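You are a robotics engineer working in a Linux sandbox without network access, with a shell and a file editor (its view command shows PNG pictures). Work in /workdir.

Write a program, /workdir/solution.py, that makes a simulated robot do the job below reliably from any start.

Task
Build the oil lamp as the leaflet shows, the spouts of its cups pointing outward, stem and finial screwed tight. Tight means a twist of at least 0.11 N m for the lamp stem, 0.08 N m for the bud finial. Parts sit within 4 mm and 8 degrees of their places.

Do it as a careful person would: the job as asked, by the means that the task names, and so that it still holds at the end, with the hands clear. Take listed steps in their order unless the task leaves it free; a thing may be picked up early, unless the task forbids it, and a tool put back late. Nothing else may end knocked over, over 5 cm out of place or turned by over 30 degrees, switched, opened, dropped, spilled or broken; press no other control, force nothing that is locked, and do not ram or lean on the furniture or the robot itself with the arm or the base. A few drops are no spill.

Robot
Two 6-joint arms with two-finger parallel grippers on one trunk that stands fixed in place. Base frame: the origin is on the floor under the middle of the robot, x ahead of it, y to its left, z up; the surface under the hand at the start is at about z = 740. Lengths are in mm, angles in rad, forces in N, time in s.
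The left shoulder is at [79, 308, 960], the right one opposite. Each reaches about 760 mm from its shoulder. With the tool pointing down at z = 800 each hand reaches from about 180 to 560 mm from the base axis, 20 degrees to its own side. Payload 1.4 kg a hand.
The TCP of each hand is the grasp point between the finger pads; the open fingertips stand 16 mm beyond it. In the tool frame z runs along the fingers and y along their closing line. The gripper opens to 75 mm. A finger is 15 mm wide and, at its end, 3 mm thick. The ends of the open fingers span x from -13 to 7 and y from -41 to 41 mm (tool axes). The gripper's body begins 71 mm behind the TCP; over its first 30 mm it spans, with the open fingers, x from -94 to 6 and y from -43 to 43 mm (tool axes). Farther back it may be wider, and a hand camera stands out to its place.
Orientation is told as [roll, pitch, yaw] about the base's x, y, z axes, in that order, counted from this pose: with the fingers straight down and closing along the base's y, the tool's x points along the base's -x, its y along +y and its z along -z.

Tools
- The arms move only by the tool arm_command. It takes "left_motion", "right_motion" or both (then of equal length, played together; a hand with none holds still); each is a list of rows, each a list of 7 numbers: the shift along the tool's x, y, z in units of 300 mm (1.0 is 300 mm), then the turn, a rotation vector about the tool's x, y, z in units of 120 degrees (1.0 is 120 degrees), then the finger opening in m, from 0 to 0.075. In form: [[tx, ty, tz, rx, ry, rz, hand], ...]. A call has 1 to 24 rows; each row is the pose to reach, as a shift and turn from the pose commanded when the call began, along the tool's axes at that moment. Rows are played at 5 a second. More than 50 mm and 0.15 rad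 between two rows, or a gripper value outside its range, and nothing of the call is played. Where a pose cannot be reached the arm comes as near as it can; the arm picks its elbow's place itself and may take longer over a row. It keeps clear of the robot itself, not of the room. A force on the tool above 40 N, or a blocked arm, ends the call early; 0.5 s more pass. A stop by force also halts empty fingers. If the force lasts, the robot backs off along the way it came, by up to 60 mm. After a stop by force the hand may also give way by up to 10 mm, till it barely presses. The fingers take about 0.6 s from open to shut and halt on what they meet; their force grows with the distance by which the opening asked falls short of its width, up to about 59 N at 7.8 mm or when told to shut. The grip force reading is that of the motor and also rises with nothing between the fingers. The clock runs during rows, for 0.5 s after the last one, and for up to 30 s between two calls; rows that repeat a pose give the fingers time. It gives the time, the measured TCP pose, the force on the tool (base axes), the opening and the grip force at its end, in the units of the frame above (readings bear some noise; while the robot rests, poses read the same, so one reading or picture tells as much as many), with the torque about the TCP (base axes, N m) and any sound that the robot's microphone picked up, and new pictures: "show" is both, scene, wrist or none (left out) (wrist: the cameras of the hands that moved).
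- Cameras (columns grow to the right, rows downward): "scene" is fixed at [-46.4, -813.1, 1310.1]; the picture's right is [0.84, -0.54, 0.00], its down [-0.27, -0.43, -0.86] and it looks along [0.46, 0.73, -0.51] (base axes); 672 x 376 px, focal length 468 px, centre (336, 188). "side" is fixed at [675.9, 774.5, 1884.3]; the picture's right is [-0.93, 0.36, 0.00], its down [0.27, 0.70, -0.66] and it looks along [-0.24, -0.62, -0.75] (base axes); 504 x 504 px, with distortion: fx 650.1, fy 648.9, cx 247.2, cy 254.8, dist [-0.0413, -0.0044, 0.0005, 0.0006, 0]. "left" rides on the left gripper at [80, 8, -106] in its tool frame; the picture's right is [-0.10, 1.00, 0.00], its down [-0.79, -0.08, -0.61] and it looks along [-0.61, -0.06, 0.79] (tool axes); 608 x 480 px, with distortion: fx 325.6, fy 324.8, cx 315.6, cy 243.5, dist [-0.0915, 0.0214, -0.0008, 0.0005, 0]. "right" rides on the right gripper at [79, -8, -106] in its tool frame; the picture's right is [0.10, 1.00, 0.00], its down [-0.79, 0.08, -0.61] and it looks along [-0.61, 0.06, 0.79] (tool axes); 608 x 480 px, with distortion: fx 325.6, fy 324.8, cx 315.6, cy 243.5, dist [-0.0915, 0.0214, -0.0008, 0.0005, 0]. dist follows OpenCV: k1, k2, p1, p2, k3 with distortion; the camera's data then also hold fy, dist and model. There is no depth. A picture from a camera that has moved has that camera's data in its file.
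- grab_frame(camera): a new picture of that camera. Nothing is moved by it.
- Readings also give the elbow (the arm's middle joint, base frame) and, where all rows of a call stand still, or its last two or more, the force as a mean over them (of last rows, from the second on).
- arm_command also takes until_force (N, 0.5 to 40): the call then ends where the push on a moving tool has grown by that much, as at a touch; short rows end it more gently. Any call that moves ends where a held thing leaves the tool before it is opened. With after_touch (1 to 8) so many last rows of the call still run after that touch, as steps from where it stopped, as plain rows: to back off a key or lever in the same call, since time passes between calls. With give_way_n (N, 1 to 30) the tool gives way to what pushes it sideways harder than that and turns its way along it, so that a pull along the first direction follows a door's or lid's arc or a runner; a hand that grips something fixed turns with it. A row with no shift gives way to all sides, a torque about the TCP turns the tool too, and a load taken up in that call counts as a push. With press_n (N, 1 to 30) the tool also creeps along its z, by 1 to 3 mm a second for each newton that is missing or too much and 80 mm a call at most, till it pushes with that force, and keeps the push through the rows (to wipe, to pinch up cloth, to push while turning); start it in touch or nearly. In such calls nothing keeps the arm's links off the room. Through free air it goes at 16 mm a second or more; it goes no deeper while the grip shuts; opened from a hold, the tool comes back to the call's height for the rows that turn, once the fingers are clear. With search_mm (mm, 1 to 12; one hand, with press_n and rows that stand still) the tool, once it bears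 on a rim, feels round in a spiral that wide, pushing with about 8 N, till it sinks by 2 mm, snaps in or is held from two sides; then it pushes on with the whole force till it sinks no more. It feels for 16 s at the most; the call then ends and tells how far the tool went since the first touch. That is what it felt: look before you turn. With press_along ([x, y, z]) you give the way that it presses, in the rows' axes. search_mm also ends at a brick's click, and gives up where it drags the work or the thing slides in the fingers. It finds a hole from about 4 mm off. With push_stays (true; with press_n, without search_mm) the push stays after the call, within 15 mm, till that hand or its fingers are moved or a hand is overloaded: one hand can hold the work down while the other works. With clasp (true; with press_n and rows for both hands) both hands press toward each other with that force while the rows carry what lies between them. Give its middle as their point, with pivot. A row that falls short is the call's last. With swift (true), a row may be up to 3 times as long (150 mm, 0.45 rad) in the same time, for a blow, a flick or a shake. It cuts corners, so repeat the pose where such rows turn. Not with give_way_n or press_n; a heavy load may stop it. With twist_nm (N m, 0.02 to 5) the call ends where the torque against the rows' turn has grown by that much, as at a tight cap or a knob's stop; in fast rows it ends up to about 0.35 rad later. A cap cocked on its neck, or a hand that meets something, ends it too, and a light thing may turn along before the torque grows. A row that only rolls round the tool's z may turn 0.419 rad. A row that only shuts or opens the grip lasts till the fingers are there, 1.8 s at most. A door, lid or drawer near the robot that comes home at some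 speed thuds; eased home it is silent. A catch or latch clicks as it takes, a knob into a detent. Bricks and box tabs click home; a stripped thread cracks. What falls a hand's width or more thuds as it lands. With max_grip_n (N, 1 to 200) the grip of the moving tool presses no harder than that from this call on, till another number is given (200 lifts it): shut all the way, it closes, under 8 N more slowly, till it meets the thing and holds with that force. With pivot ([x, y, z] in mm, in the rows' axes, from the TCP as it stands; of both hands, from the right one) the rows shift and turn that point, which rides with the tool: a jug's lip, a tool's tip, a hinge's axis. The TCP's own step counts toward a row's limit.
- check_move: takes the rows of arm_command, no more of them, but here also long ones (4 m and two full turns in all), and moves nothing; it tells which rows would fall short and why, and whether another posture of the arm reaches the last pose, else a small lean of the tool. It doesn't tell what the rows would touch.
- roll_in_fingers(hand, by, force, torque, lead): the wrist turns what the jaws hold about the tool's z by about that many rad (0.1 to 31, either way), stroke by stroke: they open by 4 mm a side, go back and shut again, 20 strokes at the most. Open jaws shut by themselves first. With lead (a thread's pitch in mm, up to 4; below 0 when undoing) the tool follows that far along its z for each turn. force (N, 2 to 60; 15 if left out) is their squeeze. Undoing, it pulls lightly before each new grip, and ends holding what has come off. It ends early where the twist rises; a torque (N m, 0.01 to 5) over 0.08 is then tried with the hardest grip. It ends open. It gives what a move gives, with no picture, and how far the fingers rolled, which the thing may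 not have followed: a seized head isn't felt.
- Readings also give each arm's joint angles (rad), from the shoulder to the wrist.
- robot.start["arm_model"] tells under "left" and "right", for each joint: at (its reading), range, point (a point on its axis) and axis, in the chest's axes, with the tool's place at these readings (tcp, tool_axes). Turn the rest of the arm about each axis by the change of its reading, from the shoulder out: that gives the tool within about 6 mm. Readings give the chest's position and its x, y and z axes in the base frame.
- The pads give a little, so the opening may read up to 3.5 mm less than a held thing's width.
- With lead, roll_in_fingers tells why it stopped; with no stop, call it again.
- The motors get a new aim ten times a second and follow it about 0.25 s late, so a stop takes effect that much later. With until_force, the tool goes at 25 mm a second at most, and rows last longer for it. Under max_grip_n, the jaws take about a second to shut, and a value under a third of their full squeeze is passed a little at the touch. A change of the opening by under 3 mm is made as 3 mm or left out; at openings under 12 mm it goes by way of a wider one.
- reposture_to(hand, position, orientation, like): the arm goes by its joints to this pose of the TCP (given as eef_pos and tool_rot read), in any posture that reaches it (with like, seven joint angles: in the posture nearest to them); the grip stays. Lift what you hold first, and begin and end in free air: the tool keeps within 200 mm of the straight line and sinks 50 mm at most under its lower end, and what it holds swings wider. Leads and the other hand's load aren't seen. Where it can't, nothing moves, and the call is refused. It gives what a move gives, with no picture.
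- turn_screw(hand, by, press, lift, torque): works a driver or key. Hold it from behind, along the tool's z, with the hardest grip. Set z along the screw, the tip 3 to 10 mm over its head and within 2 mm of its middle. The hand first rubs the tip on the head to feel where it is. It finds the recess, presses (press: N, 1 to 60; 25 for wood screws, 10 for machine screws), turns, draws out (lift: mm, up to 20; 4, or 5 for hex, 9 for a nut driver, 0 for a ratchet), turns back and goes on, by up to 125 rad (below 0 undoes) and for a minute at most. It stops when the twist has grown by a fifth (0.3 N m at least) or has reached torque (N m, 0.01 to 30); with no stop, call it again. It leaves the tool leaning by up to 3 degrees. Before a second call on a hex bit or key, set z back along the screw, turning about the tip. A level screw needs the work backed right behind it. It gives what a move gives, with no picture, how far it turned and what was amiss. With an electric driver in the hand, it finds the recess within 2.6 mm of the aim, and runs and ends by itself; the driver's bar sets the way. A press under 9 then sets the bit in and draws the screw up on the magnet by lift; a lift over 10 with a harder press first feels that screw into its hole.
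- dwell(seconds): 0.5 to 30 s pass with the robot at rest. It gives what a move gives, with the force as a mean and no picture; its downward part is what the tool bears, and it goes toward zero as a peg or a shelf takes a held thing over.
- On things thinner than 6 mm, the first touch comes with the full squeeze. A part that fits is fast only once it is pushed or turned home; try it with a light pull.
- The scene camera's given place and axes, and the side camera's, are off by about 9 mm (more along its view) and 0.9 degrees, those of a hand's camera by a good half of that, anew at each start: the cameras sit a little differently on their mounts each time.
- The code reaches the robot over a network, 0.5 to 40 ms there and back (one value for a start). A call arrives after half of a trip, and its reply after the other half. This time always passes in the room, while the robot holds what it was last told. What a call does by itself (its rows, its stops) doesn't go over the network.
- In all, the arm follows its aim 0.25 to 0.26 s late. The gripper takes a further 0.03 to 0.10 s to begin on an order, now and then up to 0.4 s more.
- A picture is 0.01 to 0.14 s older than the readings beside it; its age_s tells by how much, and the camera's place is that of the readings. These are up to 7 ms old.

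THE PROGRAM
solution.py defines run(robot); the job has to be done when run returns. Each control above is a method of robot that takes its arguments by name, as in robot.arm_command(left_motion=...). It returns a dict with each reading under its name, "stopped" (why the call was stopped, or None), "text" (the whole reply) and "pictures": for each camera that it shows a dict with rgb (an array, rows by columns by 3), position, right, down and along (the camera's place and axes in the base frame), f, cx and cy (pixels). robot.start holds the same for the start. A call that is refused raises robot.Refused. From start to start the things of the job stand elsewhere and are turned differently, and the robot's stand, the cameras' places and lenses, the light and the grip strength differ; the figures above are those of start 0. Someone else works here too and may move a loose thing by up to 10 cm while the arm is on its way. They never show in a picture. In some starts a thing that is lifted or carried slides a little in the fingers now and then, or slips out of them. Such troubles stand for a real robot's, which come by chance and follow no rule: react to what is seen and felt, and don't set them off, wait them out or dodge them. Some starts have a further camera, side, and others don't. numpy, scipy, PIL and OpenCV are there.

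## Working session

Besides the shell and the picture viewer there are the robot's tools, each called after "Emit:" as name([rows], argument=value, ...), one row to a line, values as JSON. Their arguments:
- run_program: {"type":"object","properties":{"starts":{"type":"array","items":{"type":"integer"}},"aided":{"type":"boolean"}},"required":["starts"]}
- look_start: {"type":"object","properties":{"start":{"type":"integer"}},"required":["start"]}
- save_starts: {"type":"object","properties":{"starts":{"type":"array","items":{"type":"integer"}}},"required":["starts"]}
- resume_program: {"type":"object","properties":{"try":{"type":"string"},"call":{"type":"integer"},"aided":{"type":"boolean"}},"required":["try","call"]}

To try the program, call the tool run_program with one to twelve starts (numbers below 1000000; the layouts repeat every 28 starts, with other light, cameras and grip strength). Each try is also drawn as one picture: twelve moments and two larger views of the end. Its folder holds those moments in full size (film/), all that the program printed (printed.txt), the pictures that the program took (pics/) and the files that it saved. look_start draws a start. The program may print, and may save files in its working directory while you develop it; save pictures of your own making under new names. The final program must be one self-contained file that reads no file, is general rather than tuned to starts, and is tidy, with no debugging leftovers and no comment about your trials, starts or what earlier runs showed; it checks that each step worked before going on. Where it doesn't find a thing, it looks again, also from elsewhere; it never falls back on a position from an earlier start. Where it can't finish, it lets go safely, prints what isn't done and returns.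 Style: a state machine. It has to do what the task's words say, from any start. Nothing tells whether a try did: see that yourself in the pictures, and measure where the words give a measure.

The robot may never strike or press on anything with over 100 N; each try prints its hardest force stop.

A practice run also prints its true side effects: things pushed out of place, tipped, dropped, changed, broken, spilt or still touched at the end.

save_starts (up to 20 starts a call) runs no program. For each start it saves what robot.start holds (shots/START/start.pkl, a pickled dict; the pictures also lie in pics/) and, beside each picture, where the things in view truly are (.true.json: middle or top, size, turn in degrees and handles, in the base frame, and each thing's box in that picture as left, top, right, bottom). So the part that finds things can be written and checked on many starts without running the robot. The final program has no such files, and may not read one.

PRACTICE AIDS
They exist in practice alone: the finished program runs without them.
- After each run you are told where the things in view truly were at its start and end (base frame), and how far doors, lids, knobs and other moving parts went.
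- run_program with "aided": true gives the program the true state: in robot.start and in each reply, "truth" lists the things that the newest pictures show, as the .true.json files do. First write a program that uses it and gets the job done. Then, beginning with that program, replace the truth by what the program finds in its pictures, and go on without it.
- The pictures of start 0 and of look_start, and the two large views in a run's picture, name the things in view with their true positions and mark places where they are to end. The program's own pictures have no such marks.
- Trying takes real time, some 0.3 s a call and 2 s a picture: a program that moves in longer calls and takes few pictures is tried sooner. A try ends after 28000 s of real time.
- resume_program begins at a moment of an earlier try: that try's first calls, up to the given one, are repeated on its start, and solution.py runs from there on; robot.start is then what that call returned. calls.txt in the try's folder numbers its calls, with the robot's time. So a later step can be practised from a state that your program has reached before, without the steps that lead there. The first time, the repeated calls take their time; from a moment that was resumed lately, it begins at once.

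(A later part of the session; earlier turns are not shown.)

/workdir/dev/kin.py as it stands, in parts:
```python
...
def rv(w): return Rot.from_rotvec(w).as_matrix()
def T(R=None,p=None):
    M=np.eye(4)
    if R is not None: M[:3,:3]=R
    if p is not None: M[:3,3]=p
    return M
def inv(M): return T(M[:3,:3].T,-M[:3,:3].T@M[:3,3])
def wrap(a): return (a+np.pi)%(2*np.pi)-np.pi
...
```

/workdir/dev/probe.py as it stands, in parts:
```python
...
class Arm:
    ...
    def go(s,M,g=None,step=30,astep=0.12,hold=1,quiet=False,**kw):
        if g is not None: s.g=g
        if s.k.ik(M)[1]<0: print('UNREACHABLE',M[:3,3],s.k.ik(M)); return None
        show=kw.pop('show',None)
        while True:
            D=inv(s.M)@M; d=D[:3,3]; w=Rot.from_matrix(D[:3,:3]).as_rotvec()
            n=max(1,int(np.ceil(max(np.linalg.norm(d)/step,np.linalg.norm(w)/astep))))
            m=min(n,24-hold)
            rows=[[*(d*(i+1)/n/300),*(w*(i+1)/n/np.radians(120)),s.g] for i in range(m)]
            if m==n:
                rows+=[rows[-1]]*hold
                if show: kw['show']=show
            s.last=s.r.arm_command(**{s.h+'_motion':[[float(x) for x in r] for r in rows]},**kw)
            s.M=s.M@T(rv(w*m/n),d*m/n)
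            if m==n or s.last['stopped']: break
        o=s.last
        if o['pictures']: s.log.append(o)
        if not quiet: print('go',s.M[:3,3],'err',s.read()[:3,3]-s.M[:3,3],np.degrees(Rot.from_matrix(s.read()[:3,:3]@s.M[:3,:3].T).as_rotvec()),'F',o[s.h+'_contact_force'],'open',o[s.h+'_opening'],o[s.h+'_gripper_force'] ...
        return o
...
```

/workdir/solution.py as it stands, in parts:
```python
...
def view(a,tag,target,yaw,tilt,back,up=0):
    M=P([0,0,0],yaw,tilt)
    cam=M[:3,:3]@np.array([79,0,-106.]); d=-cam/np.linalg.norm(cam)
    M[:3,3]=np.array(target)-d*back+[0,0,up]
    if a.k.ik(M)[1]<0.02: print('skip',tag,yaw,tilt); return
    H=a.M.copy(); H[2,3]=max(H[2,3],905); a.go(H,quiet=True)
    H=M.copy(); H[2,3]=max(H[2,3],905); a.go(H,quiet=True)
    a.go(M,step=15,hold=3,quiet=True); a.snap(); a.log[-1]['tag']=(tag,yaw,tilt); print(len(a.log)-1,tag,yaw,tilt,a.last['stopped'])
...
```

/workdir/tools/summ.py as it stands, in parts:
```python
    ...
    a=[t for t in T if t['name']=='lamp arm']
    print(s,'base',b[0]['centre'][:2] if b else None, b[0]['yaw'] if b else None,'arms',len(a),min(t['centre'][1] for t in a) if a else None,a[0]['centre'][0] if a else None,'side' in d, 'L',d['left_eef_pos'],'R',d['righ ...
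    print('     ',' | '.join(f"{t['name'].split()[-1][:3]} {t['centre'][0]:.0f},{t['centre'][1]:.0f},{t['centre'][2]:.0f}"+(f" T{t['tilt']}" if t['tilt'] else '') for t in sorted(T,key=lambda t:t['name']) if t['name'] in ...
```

Emit:
run_program(starts=[0], aided=true)

```text
start 0: the program ran to its end; ended at 257 s after 157 calls; force stops 0; side effects: none; picture: runs/008_start0/film.png
truly, at the start (base frame, mm): lamp arm middle [404.0, 234.0, 780.0], turned 0.0 degrees; oil cup middle [233.0, -79.0, 762.0], turned -35.0 degrees; lamp arm middle [404.0, 192.0, 780.0], turned 0.0 degrees; oil cup middle [538.0, -293.0, 754.0], turned 128.0 degrees; lamp arm middle [404.0, 150.0, 780.0], turned 0.0 degrees; oil cup middle [286.0, -332.0, 762.0], turned -45.0 degrees; lamp arm middle [404.0, 108.0, 780.0], turned 0.0 degrees; oil cup middle [263.0, -208.0, 762.0], turned 173.0 degrees; lamp arm middle [404.0, 66.0, 780.0], turned 0.0 degrees; oil cup middle [391.0, -331.0, 762.0], turned 112.0 degrees; locking collar middle [301.0, 123.0, 757.0], turned 175.0 degrees; top dish middle [453.0, -438.0, 761.0], turned -117.0 degrees; lamp stem middle [521.0, -118.0, 758.0], turned -89.0 degrees; bud finial middle [349.0, -474.0, 758.0], turned -115.0 degrees; oil lamp base middle [375.0, -100.0, 805.0], turned -90.0 degrees; red pill case middle [280.0, 525.0, 749.0], turned 90.0 degrees
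truly, at the end (base frame, mm): lamp arm middle [404.0, 234.0, 780.0], turned 0.0 degrees; oil cup middle [233.0, -79.0, 762.0], turned -35.0 degrees; lamp arm middle [404.0, 192.0, 780.0], turned 0.0 degrees; oil cup middle [538.0, -293.0, 754.0], turned 128.0 degrees; lamp arm middle [404.0, 150.0, 780.0], turned 0.0 degrees; oil cup middle [286.0, -332.0, 762.0], turned -45.0 degrees; lamp arm middle [404.0, 108.0, 780.0], turned 0.0 degrees; oil cup middle [263.0, -208.0, 762.0], turned 173.0 degrees; lamp arm middle [404.0, 66.0, 780.0], turned 0.0 degrees; oil cup middle [391.0, -331.0, 762.0], turned 112.0 degrees; locking collar middle [301.0, 123.0, 757.0], turned 175.0 degrees; top dish middle [453.0, -438.0, 761.0], turned -117.0 degrees; lamp stem middle [521.0, -118.0, 758.0], turned -89.0 degrees; bud finial middle [349.0, -474.0, 758.0], turned -115.0 degrees; red felt board middle [365.0, -100.0, 762.0], turned -90.0 degrees; oil lamp base middle [375.0, -100.0, 805.0], turned -90.0 degrees
0 base 30 45 None
1 base 30 45 None
2 base 30 20 None
3 base 70 0 None
4 base -30 0 None
5 cup 0 42 None
6 cup 40 42 None
7 cup -40 42 None
8 cup 0 15 None
9 cup 0 -15 None
10 cup 90 -15 None
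11 tipped 90 20 None
12 tipped -80 20 None
13 tipped -30 20 None
14 tipped 30 20 None
15 dish -40 42 None
16 dish -40 15 None
17 dish -40 -5 None
18 finial -25 42 None
19 finial -70 42 None
20 finial 65 10 None
21 finial -25 0 None
22 finial -115 0 None
23 stem 90 20 None
24 stem 0 15 None
UNREACHABLE [ 521. -118.  905.] (array([0.35, 1.07, 0.48, 1.56, 1.74, 1.39]), np.float64(-0.02065931891404138))
25 stem -60 10 None
UNREACHABLE [ 521. -118.  905.] (array([0.35, 1.07, 0.48, 1.56, 1.74, 1.39]), np.float64(-0.02065931891404138))
26 stem 60 20 None
go [ 300. -300.  950.] err [-32.1 -45.9 120.1] [  7.75 -10.25 -58.07] F [-1.0, -1.1, -0.8] open 75.0 0.1 t 172.0 None
0 arm -90 42 None
1 arm -80 25 None
2 arm -45 42 None
3 arm 0 42 None
4 arm 0 0 None
5 arm -90 0 None
6 arm 60 0 None
7 arm -120 10 None
8 arm 0 -15 None
9 collar -45 42 None
10 collar -45 10 None
11 collar -45 -15 None
```

```bash
cd /workdir; mkdir -p data; cp runs/008_start0/log.pkl data/close0.pkl; cat > tools/logm.py <<'E'
import pickle,sys,cv2,numpy as np
# logm.py log cols scale crop idx...
L=pickle.load(open(sys.argv[1],'rb')); cols=int(sys.argv[2]); sc=float(sys.argv[3]); c=list(map(int,sys.argv[4].split(',')))
ims=[]
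for i in map(int,sys.argv[5:]):
    p=list(L[i]['pictures'].values())[0]
    im=cv2.resize(p['rgb'][c[1]:c[3],c[0]:c[2],::-1],None,fx=sc,fy=sc,interpolation=cv2.INTER_CUBIC if sc>1 else cv2.INTER_AREA)
    cv2.putText(im,f"{i} {L[i].get('tag','')}",(4,14),0,0.45,(0,255,255),1); ims.append(im)
while len(ims)%cols: ims.append(np.zeros_like(ims[0]))
cv2.imwrite('/workdir/tmp/a.png',np.vstack([np.hstack(ims[i:i+cols]) for i in range(0,len(ims),cols)]))
E
python3 tools/logm.py data/close0.pkl 3 1.6 165,30,465,330 0 1 2 27 28 29 30 31 35
```

```text
(no output)
```

View /workdir/tmp/a.png

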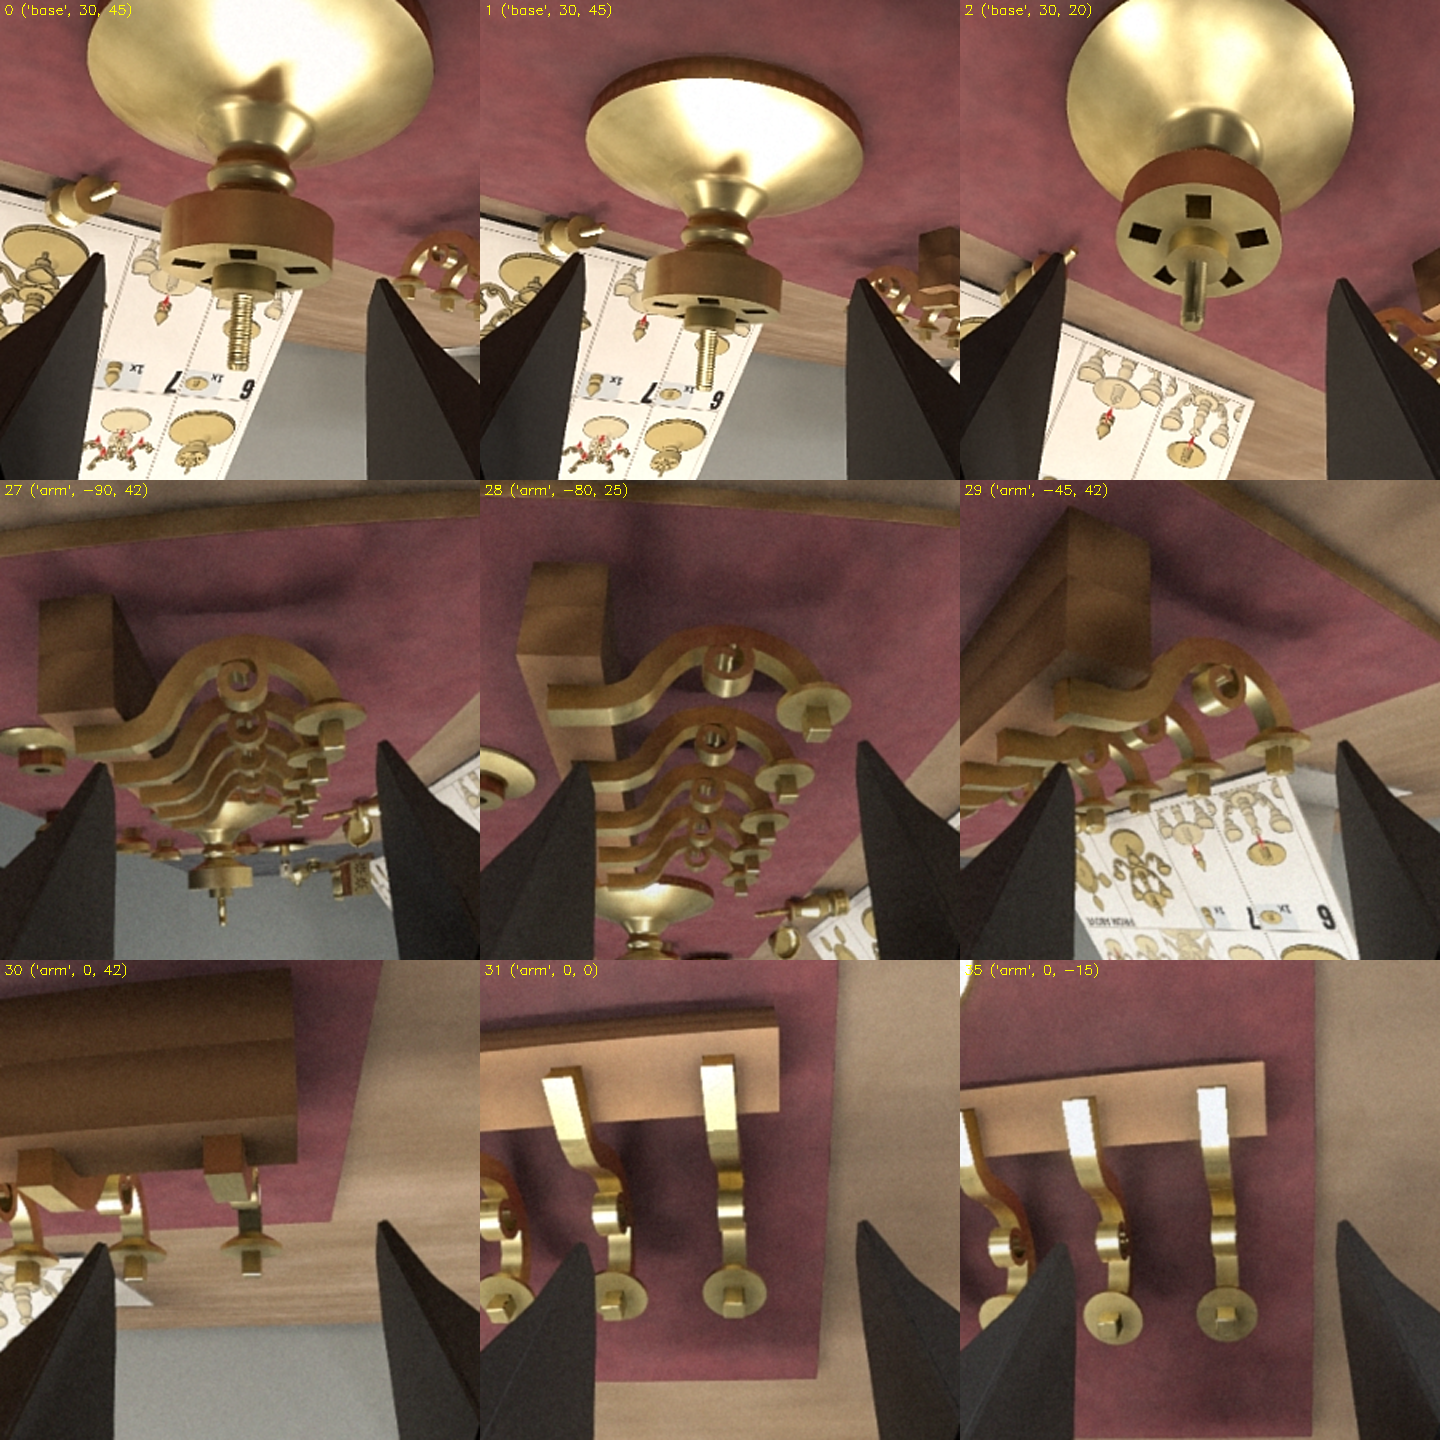

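```bash
cd /workdir; python3 tools/logm.py data/close0.pkl 5 1.6 225,100,405,280 5 6 7 8 9 11 12 13 14 10 18 19 20 21 22 36 37 38 23 26; cp tmp/a.png tmp/b.png;  python3 tools/logm.py data/close0.pkl 3 1.6 185,70,445,290 15 16 17
```

```text
(no output)
```

View /workdir/tmp/b.png

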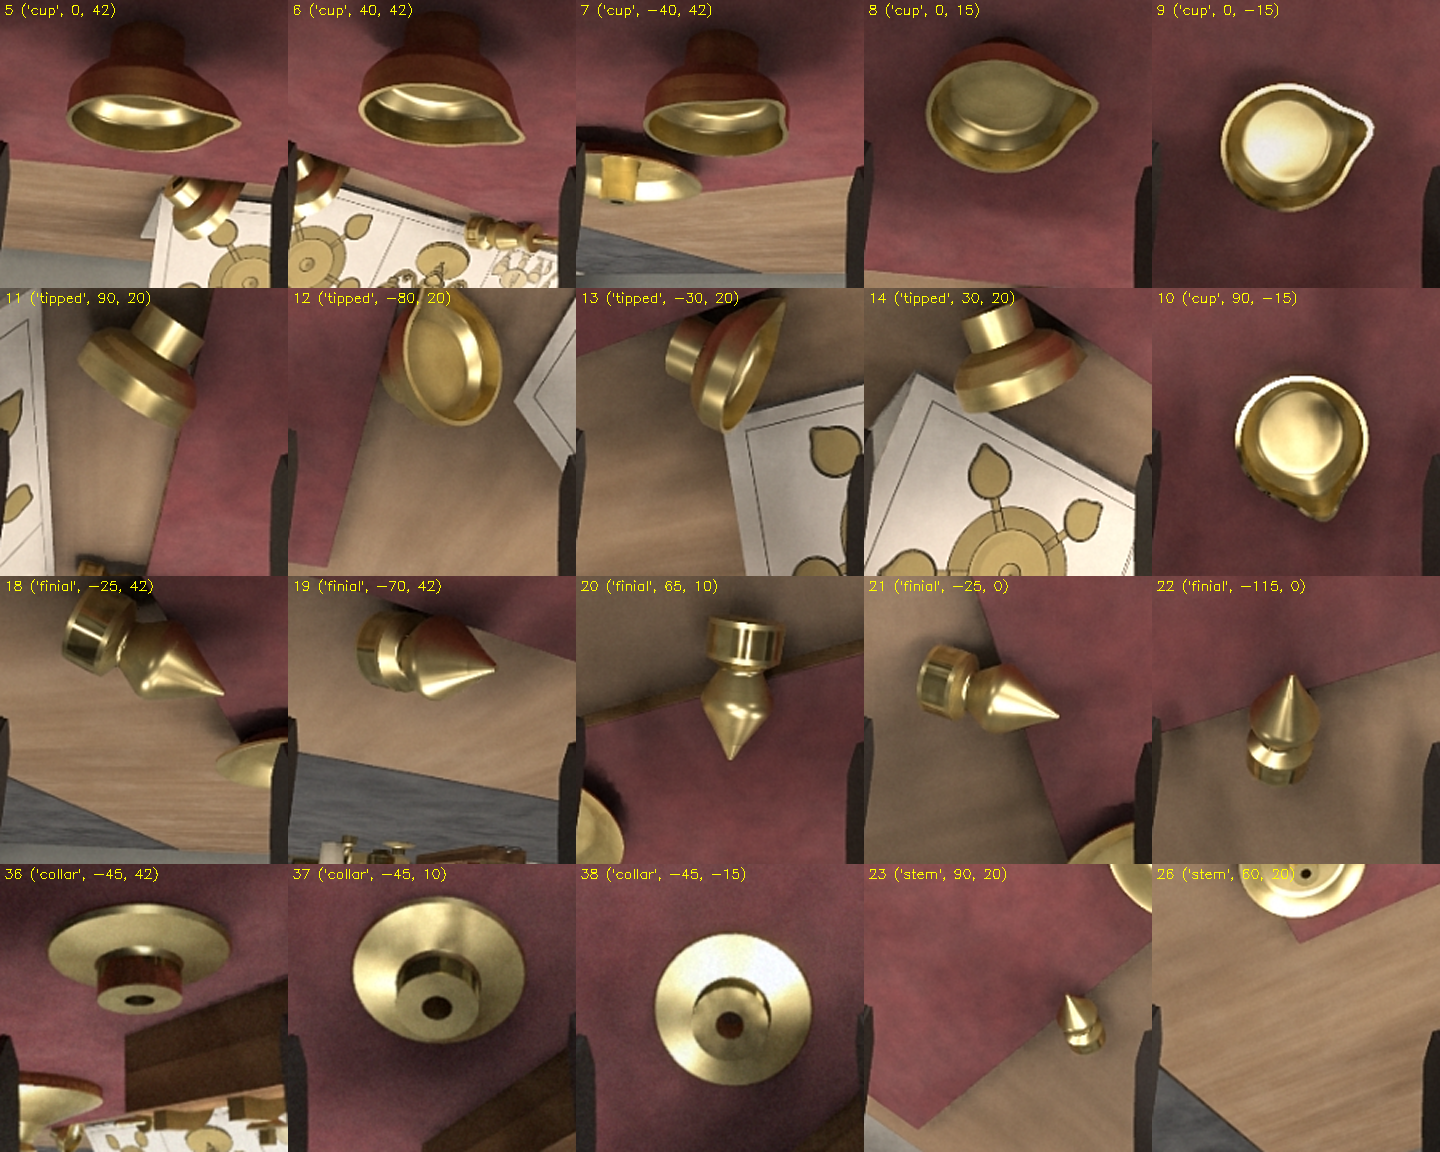

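View /workdir/tmp/a.png

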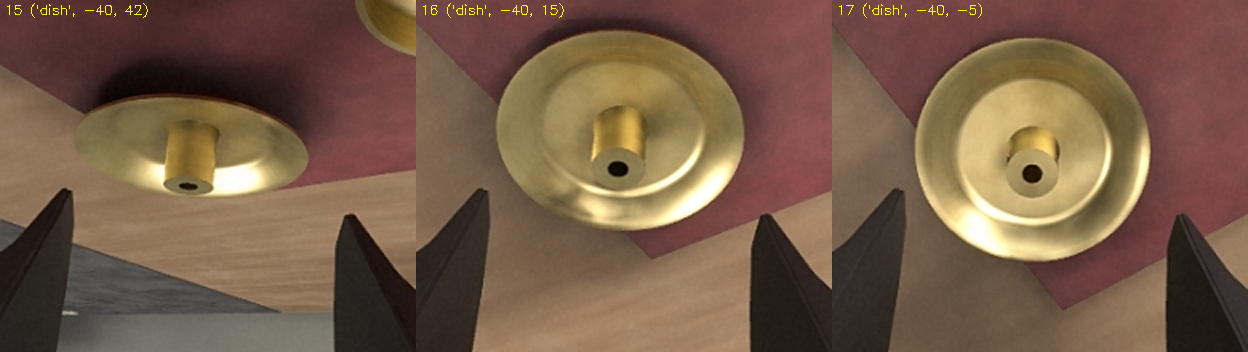

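```bash
cd /workdir; cat > dev/vis.py <<'E'
import numpy as np, cv2
from kin import *
def unit(v): return v/np.linalg.norm(v,axis=-1,keepdims=True)
def apply(M,p): return np.asarray(p)@M[:3,:3].T+M[:3,3]
def loft(rings,cap=False):
    "rings (m,n,3), counter-clockwise seen from the last ring"
    rings=np.asarray(rings,float); m,n,_=rings.shape
    i,j=np.mgrid[:m-1,:n]; a=i*n+j; b=i*n+(j+1)%n
    F=np.concatenate([np.stack([a,b,b+n],-1).reshape(-1,3),np.stack([a,b+n,a+n],-1).reshape(-1,3)])
    if cap:
        k=np.arange(1,n-1)
        F=np.concatenate([F,np.c_[0*k,k+1,k],np.c_[0*k,k,k+1]+(m-1)*n])
    return rings.reshape(-1,3),F
def lathe(profile,n=36,at=(0,0,0)):
    r,z=np.array(profile,float).T; a=np.arange(n)*2*np.pi/n
    r=np.maximum(r,0.01)
    return loft(np.stack([np.outer(r,np.cos(a)),np.outer(r,np.sin(a)),np.outer(z,np.ones(n))],-1)+at)
def rect(x0,x1,y,z): return [[x0,-y,z],[x1,-y,z],[x1,y,z],[x0,y,z]]
def moved(mesh,M): return apply(M,mesh[0]),mesh[1]
class Shape:
    def __init__(s,meshes,lines=(),crease=35):
        V=[];F=[];k=0
        for v,f in meshes: V.append(v);F.append(f+k);k+=len(v)
        s.V=np.concatenate(V); s.F=np.concatenate(F)
        t=s.V[s.F]; s.N=unit(np.cross(t[:,1]-t[:,0],t[:,2]-t[:,0])+1e-12); s.D=(s.N*t[:,0]).sum(1)
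        E=np.sort(np.stack([s.F,np.roll(s.F,-1,1)],-1).reshape(-1,2),1); o=np.lexsort(E.T); E=E[o]
        pair=np.flatnonzero((E[1:]==E[:-1]).all(1))
        s.E=E[pair]; s.EF=np.c_[o[pair]//3,o[pair+1]//3]
        c=(s.N[s.EF[:,0]]*s.N[s.EF[:,1]]).sum(1)
        keep=c<0.9999; s.E,s.EF=s.E[keep],s.EF[keep]; s.sharp=c[keep]<np.cos(np.radians(crease))
        s.L=np.array(lines,float).reshape(-1,2,3)
    def outline(s,eye,step):
        front=s.N@eye>s.D; a,b=front[s.EF].T
        k=np.flatnonzero((a!=b)|(a&s.sharp))
        seg=np.concatenate([s.V[s.E[k]],s.L]); d=seg[:,1]-seg[:,0]; ray=seg.mean(1)-eye
        size=np.linalg.norm(np.cross(d,ray),axis=1)/(ray*ray).sum(1)/step
        end=np.cumsum(size); at=np.arange(0.5,end[-1]); i=np.searchsorted(end,at); u=1-(end[i]-at)/size[i]
        s.src=(np.r_[k,-1-np.arange(len(s.L))][i],u)
        return seg[i,0]+d[i]*u[:,None],unit(d[i])
    def hides(s,eye,P,eps=0.35):
        f=s.N@eye>s.D; t=(s.V[s.F[f]]-eye).astype(np.float32); d=(P-eye).astype(np.float32)
        hit=P.astype(np.float32)@s.N[f].T.astype(np.float32)<(s.D[f]-eps).astype(np.float32)
        for i in range(3): hit&=d@np.cross(t[:,i],t[:,(i+1)%3]).T<=0
        return hit.any(1)
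class View:
    def __init__(s,pic):
        s.rgb=pic['rgb']; s.h,s.w=s.rgb.shape[:2]
        s.f=np.array([pic['f'],pic.get('fy',pic['f'])]); s.c=np.array([pic['cx'],pic['cy']])-0.5
        s.k=np.array(pic.get('dist',np.zeros(5)),float)
        s.read=T(Rot.from_matrix(np.c_[pic['right'],pic['down'],pic['along']]).as_matrix(),pic['position']); s.pose=s.read
        s.img=cv2.GaussianBlur(np.sqrt(s.rgb.astype(np.float32)+8)*16,(0,0),0.7)
    def project(s,P):
        x,y=P[...,0]/P[...,2],P[...,1]/P[...,2]; r=x*x+y*y; k=s.k
        g=1+r*(k[0]+r*(k[1]+r*k[4]))
        return np.stack([x*g+2*k[2]*x*y+k[3]*(r+2*x*x),y*g+2*k[3]*x*y+k[2]*(r+2*y*y)],-1)*s.f+s.c
    def ray(s,uv):
        K=np.array([[s.f[0],0,s.c[0]],[0,s.f[1],s.c[1]],[0,0,1]])
        p=cv2.undistortPoints(np.array(uv,float).reshape(-1,1,2),K,s.k).reshape(-1,2)
        return np.c_[p,np.ones(len(p))]
    def sample(s,uv): return cv2.remap(s.img,uv.astype(np.float32),None,cv2.INTER_LINEAR,borderMode=cv2.BORDER_REPLICATE)
def contour(view,shape,M,others=(),px=3):
    "visible edge samples of shape at camera-frame pose M"
    eye=inv(M)[:3,3]
    P,D=shape.outline(eye,px/view.f[0]); src=shape.src
    C=apply(M,P); uv=view.project(C)
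    ok=(C[:,2]>20)&(uv>4).all(1)&(uv<[view.w-5,view.h-5]).all(1)
    ok[ok]=~shape.hides(eye,P[ok])
    for o,O in others:
        I=inv(O); ok[ok]=~o.hides(I[:3,3],apply(I,C[ok]))
    C,uv=C[ok],uv[ok]; t=unit(view.project(C+0.05*D[ok]@M[:3,:3].T)-uv)
    shape.src=(src[0][ok],src[1][ok])
    return P[ok],uv,np.c_[t[:,1],-t[:,0]]
def profile(view,uv,n,reach,step=0.5):
    d=np.arange(-reach-step,reach+1.5*step,step); t=np.c_[-n[:,1],n[:,0]]
    g=uv[:,None]+d[:,None]*n[:,None]
    c=sum(view.sample(g+k*t[:,None]) for k in(-1.2,0,1.2))/3
    return d[1:-1],np.linalg.norm(c[:,2:]-c[:,:-2],axis=2)/(2*step)
def peaks(view,uv,n,reach):
    d,g=profile(view,uv,n,reach)
    a,b,c=g[:,:-2],g[:,1:-1],g[:,2:]
    top=(b>a)&(b>=c)
    pos=d[1:-1]+0.25*(a-c)/np.minimum(a-2*b+c,-1e-6)*top
    w=top*b*b/(b*b+10**2)
    return pos,w
def jac(view,M,P,n):
    "d(normal offset)/d(twist in the shape's frame)"
    C=apply(M,P); z=C[:,2:]
    uv=view.project(C)
    G=np.stack([((view.project(C+0.01*e)-uv)*n).sum(1)/0.01 for e in np.eye(3)],1)@M[:3,:3]
    return np.c_[G,np.cross(P,G)]
def twist(x): return T(rv(x[3:]),x[:3])
def log(M): return np.r_[M[:3,3],Rot.from_matrix(M[:3,:3]).as_rotvec()]
def match(pos,w,r,sig):
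    p=w*np.exp(-0.5*((pos-r[:,None])/sig)**2); s=p.sum(1)
    return (p*pos).sum(1)/(s+1e-9),s/(s+0.15)*np.minimum(p.max(1)*2+0.2,1)
def fit(view,shape,M,others=(),sigs=(6,4,2.5,1.5,1,0.8),prior=(50,50,50,1,1,1)):
    M0=M; A0=np.diag(1/np.array(prior,float)**2)
    for sig in sigs:
        P,uv,n=contour(view,shape,M,others)
        if len(P)<10: return M,0,None
        pos,w=peaks(view,uv,n,2.5*sig+2); J=jac(view,M,P,n); x=np.zeros(6); e=log(inv(M0)@M)
        for it in range(6):
            d,k=match(pos,w,J@x,sig); k=k/sig**2*0.3
            A=(J.T*k)@J
            x=np.linalg.solve(A+A0,J.T@(k*d)-A0@e)
        M=M@twist(x)
    r=J@x
    score=(w*np.exp(-0.5*((pos-r[:,None])/0.8)**2)).max(1)
    return M,score.mean(),A
def draw(view,items,sc=3,crop=None,px=2):
    im=cv2.resize(view.rgb[:,:,::-1],None,fx=sc,fy=sc,interpolation=cv2.INTER_CUBIC); U=[]
    for k,(shape,M) in enumerate(items):
        P,uv,n=contour(view,shape,M,[o for j,o in enumerate(items) if j!=k],px)
        U.append(uv)
        for u in (uv+0.5)*sc-0.5: im[int(round(u[1])),int(round(u[0]))]=[(255,255,0),(0,255,0),(255,0,255),(255,80,0)][k%4]
    if crop=='auto':
        u=U[0]; lo=np.maximum(u.min(0)-12,0).astype(int); hi=(u.max(0)+12).astype(int); crop=[*lo,*hi]
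    if crop is not None: im=im[int(crop[1]*sc):int(crop[3]*sc),int(crop[0]*sc):int(crop[2]*sc)]
    return im
def tile(ims,cols,out='/workdir/tmp/a.png'):
    h=max(i.shape[0] for i in ims); w=max(i.shape[1] for i in ims)
    ims=[cv2.copyMakeBorder(i,0,h-i.shape[0],0,w-i.shape[1],0) for i in ims]
    while len(ims)%cols: ims.append(np.zeros_like(ims[0]))
    cv2.imwrite(out,np.vstack([np.hstack(ims[i:i+cols]) for i in range(0,len(ims),cols)]))
def slab(view,M,x0,x1,z0,z1,sc=8,face=True,y=0,gain=1.0):
    "picture of the plane through the shape's z axis that faces the camera, with a mm grid"
    if face:
        e=inv(M)[:3,3]; M=M@T(rv([0,0,np.arctan2(e[1],e[0])+np.pi/2]))
    X,Z=np.meshgrid(np.arange(x0,x1,1/sc),np.arange(z1,z0,-1/sc))
    uv=view.project(apply(M,np.stack([X,0*X+y,Z],-1)))
    im=cv2.remap(view.rgb[:,:,::-1],uv.astype(np.float32),None,cv2.INTER_CUBIC)
    im=np.clip(im*gain,0,255).astype(np.uint8)
    for x in range(int(np.ceil(x0/5))*5,int(x1),5):
        for z in range(int(np.ceil(z0/5))*5,int(z1),5):
            cv2.circle(im,(int((x-x0)*sc),int((z1-z)*sc)),1,(255,255,0) if x%10==0 and z%10==0 else (255,0,0),-1)
            if x==int(np.ceil(x0/5))*5 and z%10==0: cv2.putText(im,str(z),(0,int((z1-z)*sc)+4),0,0.4,(0,255,255))
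        if x%10==0: cv2.putText(im,str(x),(int((x-x0)*sc)-8,im.shape[0]-4),0,0.4,(0,255,255))
    return im
E
cat > tmp/t1.py <<'E'
import sys; sys.path.insert(0,'/workdir/dev')
from vis import *
import pickle
np.set_printoptions(precision=2,suppress=True,linewidth=200)
L=pickle.load(open('/workdir/data/close0.pkl','rb'))
base=Shape([lathe([(0,0),(62,0),(62,6),(18,30),(12,45),(12,60),(30,62),(30,82),(10,82),(10,89),(3.7,89),(3.7,113),(0,113)],48)])
ims=[]
for i in range(5):
    v=View(L[i]['pictures']['right']); M=inv(v.read)@T(None,[375,-100,749])
    ims.append(draw(v,[(base,M)],1.5,[150,0,480,330]))
    M2,sc,A=fit(v,base,M,sigs=(15,10,6,4,2.5,1.5,1,0.8),prior=(50,50,50,1,1,0.001)); print(sc,log(inv(M)@M2))
    ims.append(draw(v,[(base,M2)],1.5,[150,0,480,330]))
tile(ims[:2]+ims[4:8],3)
E
python3 tmp/t1.py
```

```text
0.3289448044716323 [ 5.47  5.72 -7.45  0.03 -0.05  0.  ]
0.39042367226847136 [ 6.57  6.14 -5.54  0.04 -0.06 -0.  ]
0.3896386803782237 [ -0.47   2.52 -10.1    0.01   0.01   0.  ]
0.5472344826506206 [-2.16  0.66 -7.06  0.02 -0.01 -0.  ]
0.530791373821595 [-2.94  2.64 -0.66 -0.01 -0.03  0.  ]
```

View /workdir/tmp/a.png

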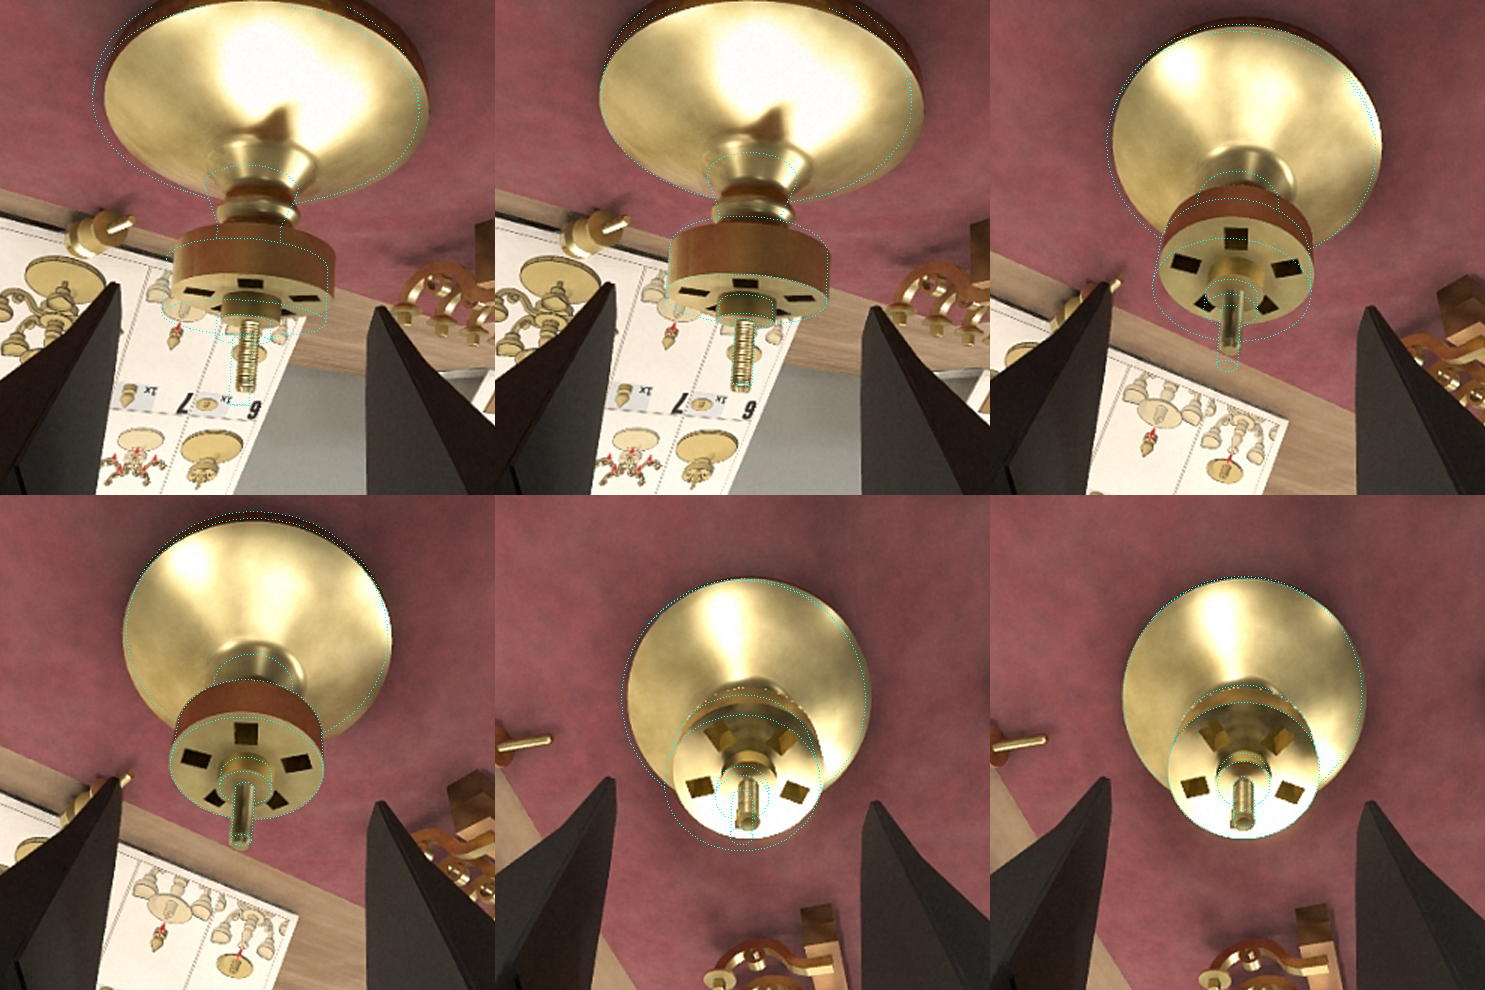

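```bash
cd /workdir; cat > dev/shapefit.py <<'E'
from vis import *
import pickle
np.set_printoptions(precision=2,suppress=True,linewidth=200)
def refine(build,par,views,poses,fixed=(),sigs=(3,2,1.5,1,1,0.8,0.7,0.7),others=None,sd=3,prior=(30,30,30,.3,.3,.3)):
    par=dict(par); names=[k for k in par if k not in fixed]; poses=list(poses); p0=np.array([par[k] for k in names],float); m=len(names)
    for sig in sigs:
        S=build(**par); dS=[build(**{**par,k:par[k]+0.01}) for k in names]
        dV=np.array([(d.V-S.V)/0.01 for d in dS]); dL=np.array([(d.L-S.L)/0.01 for d in dS])
        rows=[]
        for i,(v,M) in enumerate(zip(views,poses)):
            P,uv,n=contour(v,S,M,others[i] if others else (),2); k,u=S.src
            seg=np.zeros((m,len(k),2,3)); seg[:,k>=0]=dV[:,S.E[k[k>=0]]]
            if (k<0).any(): seg[:,k<0]=dL[:,-1-k[k<0]]
            dP=seg[:,:,0]*(1-u[:,None])+seg[:,:,1]*u[:,None]
            J=jac(v,M,P,n); rows.append((np.c_[(dP*J[None,:,:3]).sum(2).T,J],*peaks(v,uv,n,2.5*sig+2)))
        x=np.zeros(m+6*len(views)); cur=np.array([par[k] for k in names],float)
        for it in range(5):
            A=np.diag(np.r_[np.ones(m)/sd**2,np.tile(1/np.array(prior,float)**2,len(views))]); b=np.zeros(len(x)); b[:m]=(p0-cur)/sd**2; sc=[]
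            for i,(J,pos,w) in enumerate(rows):
                ix=np.r_[:m,m+6*i:m+6*i+6]; r=J@x[ix]
                d,k=match(pos,w,r,sig); k=k/sig**2*0.3
                A[np.ix_(ix,ix)]+=(J.T*k)@J; b[ix]+=J.T@(k*d); sc.append((w*np.exp(-0.5*((pos-r[:,None])/0.8)**2)).max(1).mean())
            x=np.linalg.solve(A,b)
        for j,k in enumerate(names): par[k]=par[k]+x[j]
        poses=[M@twist(x[m+6*i:m+6*i+6]) for i,M in enumerate(poses)]
    s=np.sqrt(np.diag(np.linalg.inv(A)))
    print('scores',np.array(sc)); print(', '.join(f'{k}={par[k]:.2f}' for k in par)); print('sd',s[:m])
    return par,poses
def load(f):
    L=pickle.load(open(f,'rb')); V=[]
    for o in L:
        (h,p),=o['pictures'].items(); v=View(p); v.o=o; v.hand=h; V.append(v)
    return V
E
cat > tmp/t2.py <<'E'
import sys; sys.path.insert(0,'/workdir/dev')
from shapefit import *
V=load('/workdir/data/close0.pkl')[:5]+load('/workdir/runs/004_start0/log.pkl')[1:]
def base(R=62,e=6,r1=22,z1=27,r2=13,z2=42,r3=12.5,z3=47,r4=15.5,z4=52,r5=12,z5=58,hb=62,hr=30,ht=80,br=11,bt=88,sr=3.6,st=113,s0=15,s1=24.5,sw=4.3):
    m=[lathe([(0,0),(R,0),(R,e),(r1,z1),(r2,z2),(r3,z3),(r4,z4-1),(r4,z4+1),(r5,z5),(r5,hb),(hr,hb),(hr,ht),(br,ht),(br,bt),(sr,bt),(sr,st),(0,st)],48)]
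    L=[]
    for k in range(5):
        c=apply(T(rv([0,0,k*2*np.pi/5])),rect(s0,s1,sw,ht+0.01)); L+=[[c[i],c[(i+1)%4]] for i in range(4)]
    return Shape(m,L,crease=45)
import inspect
par={k:v.default for k,v in inspect.signature(base).parameters.items()}
S=base(); P=[]
for v in V:
    M=inv(v.read)@T(None,[375,-100,749]); best=None
    for dz in (0,-5,-10):
        for dx in (-4,4):
            r=fit(v,S,M@T(None,[dx,2,dz]),sigs=(10,6,4,2.5,1.5,1),prior=(50,50,50,.1,.1,0.05))
            if best is None or r[1]>best[1]: best=r
    P.append(best[0])
par,P=refine(base,par,V,P,fixed=['R','st'])
par,P=refine(base,par,V,P,fixed=['R','st'])
S=base(**par)
pickle.dump(P,open('/workdir/tmp/P.pkl','wb'))
tile([slab(V[0],P[0],-40,66,0,118,6),draw(V[0],[(S,P[0])],2.4,[200,30,460,300])],2)
for v,M in zip(V,P): print(log(inv(inv(v.read)@T(None,[375,-100,749]))@M)*[1,1,1,57.3,57.3,57.3])
E
time python3 tmp/t2.py
```

```text
scores [0.74 0.76 0.8  0.73 0.7  0.75 0.72 0.77 0.75 0.82 0.73]
R=62.00, e=8.94, r1=20.93, z1=27.03, r2=13.21, z2=36.36, r3=12.87, z3=48.65, r4=14.00, z4=51.59, r5=12.00, z5=58.00, hb=61.18, hr=29.95, ht=78.22, br=10.94, bt=86.81, sr=3.06, st=113.00, s0=14.83, s1=25.04, sw=4.12
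sd [0.1  1.6  1.8  0.32 0.74 0.35 1.16 0.54 1.49 3.   3.   0.12 0.03 0.09 0.04 0.12 0.04 0.06 0.06 0.04]
scores [0.74 0.76 0.8  0.73 0.71 0.75 0.72 0.77 0.74 0.82 0.73]
R=62.00, e=8.93, r1=19.81, z1=28.90, r2=13.18, z2=35.65, r3=13.04, z3=48.85, r4=13.72, z4=51.31, r5=12.00, z5=58.00, hb=61.17, hr=29.95, ht=78.21, br=10.95, bt=86.82, sr=3.06, st=113.00, s0=14.83, s1=25.04, sw=4.12
sd [0.1  1.46 1.27 0.29 1.04 0.4  1.   0.61 1.18 3.   3.   0.12 0.03 0.1  0.04 0.12 0.04 0.06 0.06 0.04]
[-1.25  3.98 -4.32  1.33 -0.05 -0.54]
[-0.01  3.66 -3.06  1.53 -0.2  -0.9 ]
[-2.11  1.69 -4.46  1.16 -0.06 -1.17]
[-3.02  0.21 -3.19  0.87  0.1  -0.94]
[-3.28  2.79 -2.81  0.25 -0.44 -1.39]
[-3.58  1.   -2.79  0.48 -0.44 -1.25]
[-4.92  2.57 -1.96  0.52 -0.42 -1.02]
[-3.87  0.1  -3.39  0.85  0.16 -0.83]
[-1.35  3.88 -2.02  0.04 -0.51 -1.49]
[-1.97  4.24 -3.66  0.91 -0.57 -0.76]
[-7.87  0.74 -1.67  0.36  0.15 -1.35]
real	0m3.571s
user	0m6.665s
sys	0m0.200s
```

View /workdir/tmp/a.png

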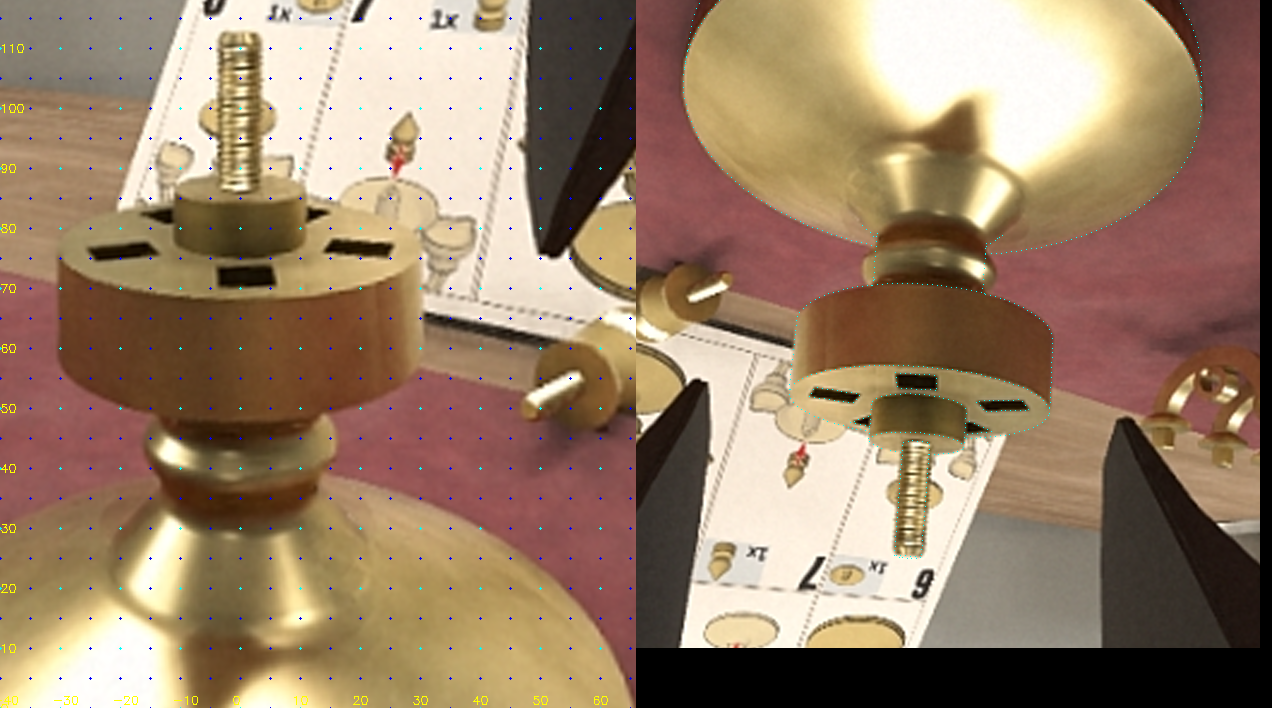

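```bash
cd /workdir; cat >> dev/shapefit.py <<'E'
import inspect
def defaults(f): return {k:v.default for k,v in inspect.signature(f).parameters.items()}
def seek(v,S,M,prior=(50,50,50,.05,.05,0.05),rng=8,others=()):
    best=None
    for dx in (-rng,0,rng):
        for dy in (-rng,0,rng):
            r=fit(v,S,T(None,[dx,dy,0])@M,others,sigs=(8,5,3,2,1.5,1),prior=prior)
            if best is None or r[1]>best[1]: best=r
    return best[0]
E
cat > tmp/t3.py <<'E'
import sys; sys.path.insert(0,'/workdir/dev')
from shapefit import *
A=load('/workdir/data/close0.pkl')
def cup(fr=10.5,fh=10,cr=19.5,ch=18,R=21,H=27,wall=1.6,tip=8,wd=17,mid=0.5,ir=14,ih=15):
    a=np.radians(np.r_[np.arange(-40,40,5),np.arange(40,320,10)]); b=np.exp(-(np.degrees(wrap(a))/wd)**2)
    pr=[(0.01,0,0),(fr,0,0),(fr,fh,0),(cr,ch,mid),(R,H,1),(R-wall,H,1),(cr-wall,ch+1,mid),(ir,ih,0),(0.01,ih,0)]
    return Shape([loft([np.c_[(r+k*tip*b)*np.cos(a),(r+k*tip*b)*np.sin(a),z+0*a] for r,z,k in pr])],crease=50)
par=defaults(cup); S=cup()
W=T(rv([0,0,np.radians(112)]),[391,-331,749])@T(None,[-4,0,0])
V=A[5:11]; P=[seek(v,S,inv(v.read)@W) for v in V]
par,P=refine(cup,par,V,P,fixed=['R','H','ir','ih'],prior=(30,30,30,.01,.01,.3))
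S=cup(**par)
top=P[4]@T(rv([-np.pi/2,0,0]),[0,0,27])
tile([slab(V[0],P[0],-30,34,-6,40,7,gain=1.5),slab(V[4],top,-26,34,-24,24,7,face=False),slab(V[2],P[2],-30,34,-6,40,7,gain=1.5)]+[draw(V[i],[(S,P[i])],3.3,'auto') for i in (0,3,4)],3)
E
time python3 tmp/t3.py
```

```text
scores [0.7  0.66 0.62 0.62 0.67 0.66]
fr=10.78, fh=8.30, cr=20.30, ch=17.85, R=21.00, H=27.00, wall=-0.33, tip=7.47, wd=18.60, mid=0.36, ir=14.00, ih=15.00
sd [0.11 0.22 0.05 0.07 0.06 0.15 0.4  0.02]
real	0m1.234s
user	0m1.637s
sys	0m0.184s
```

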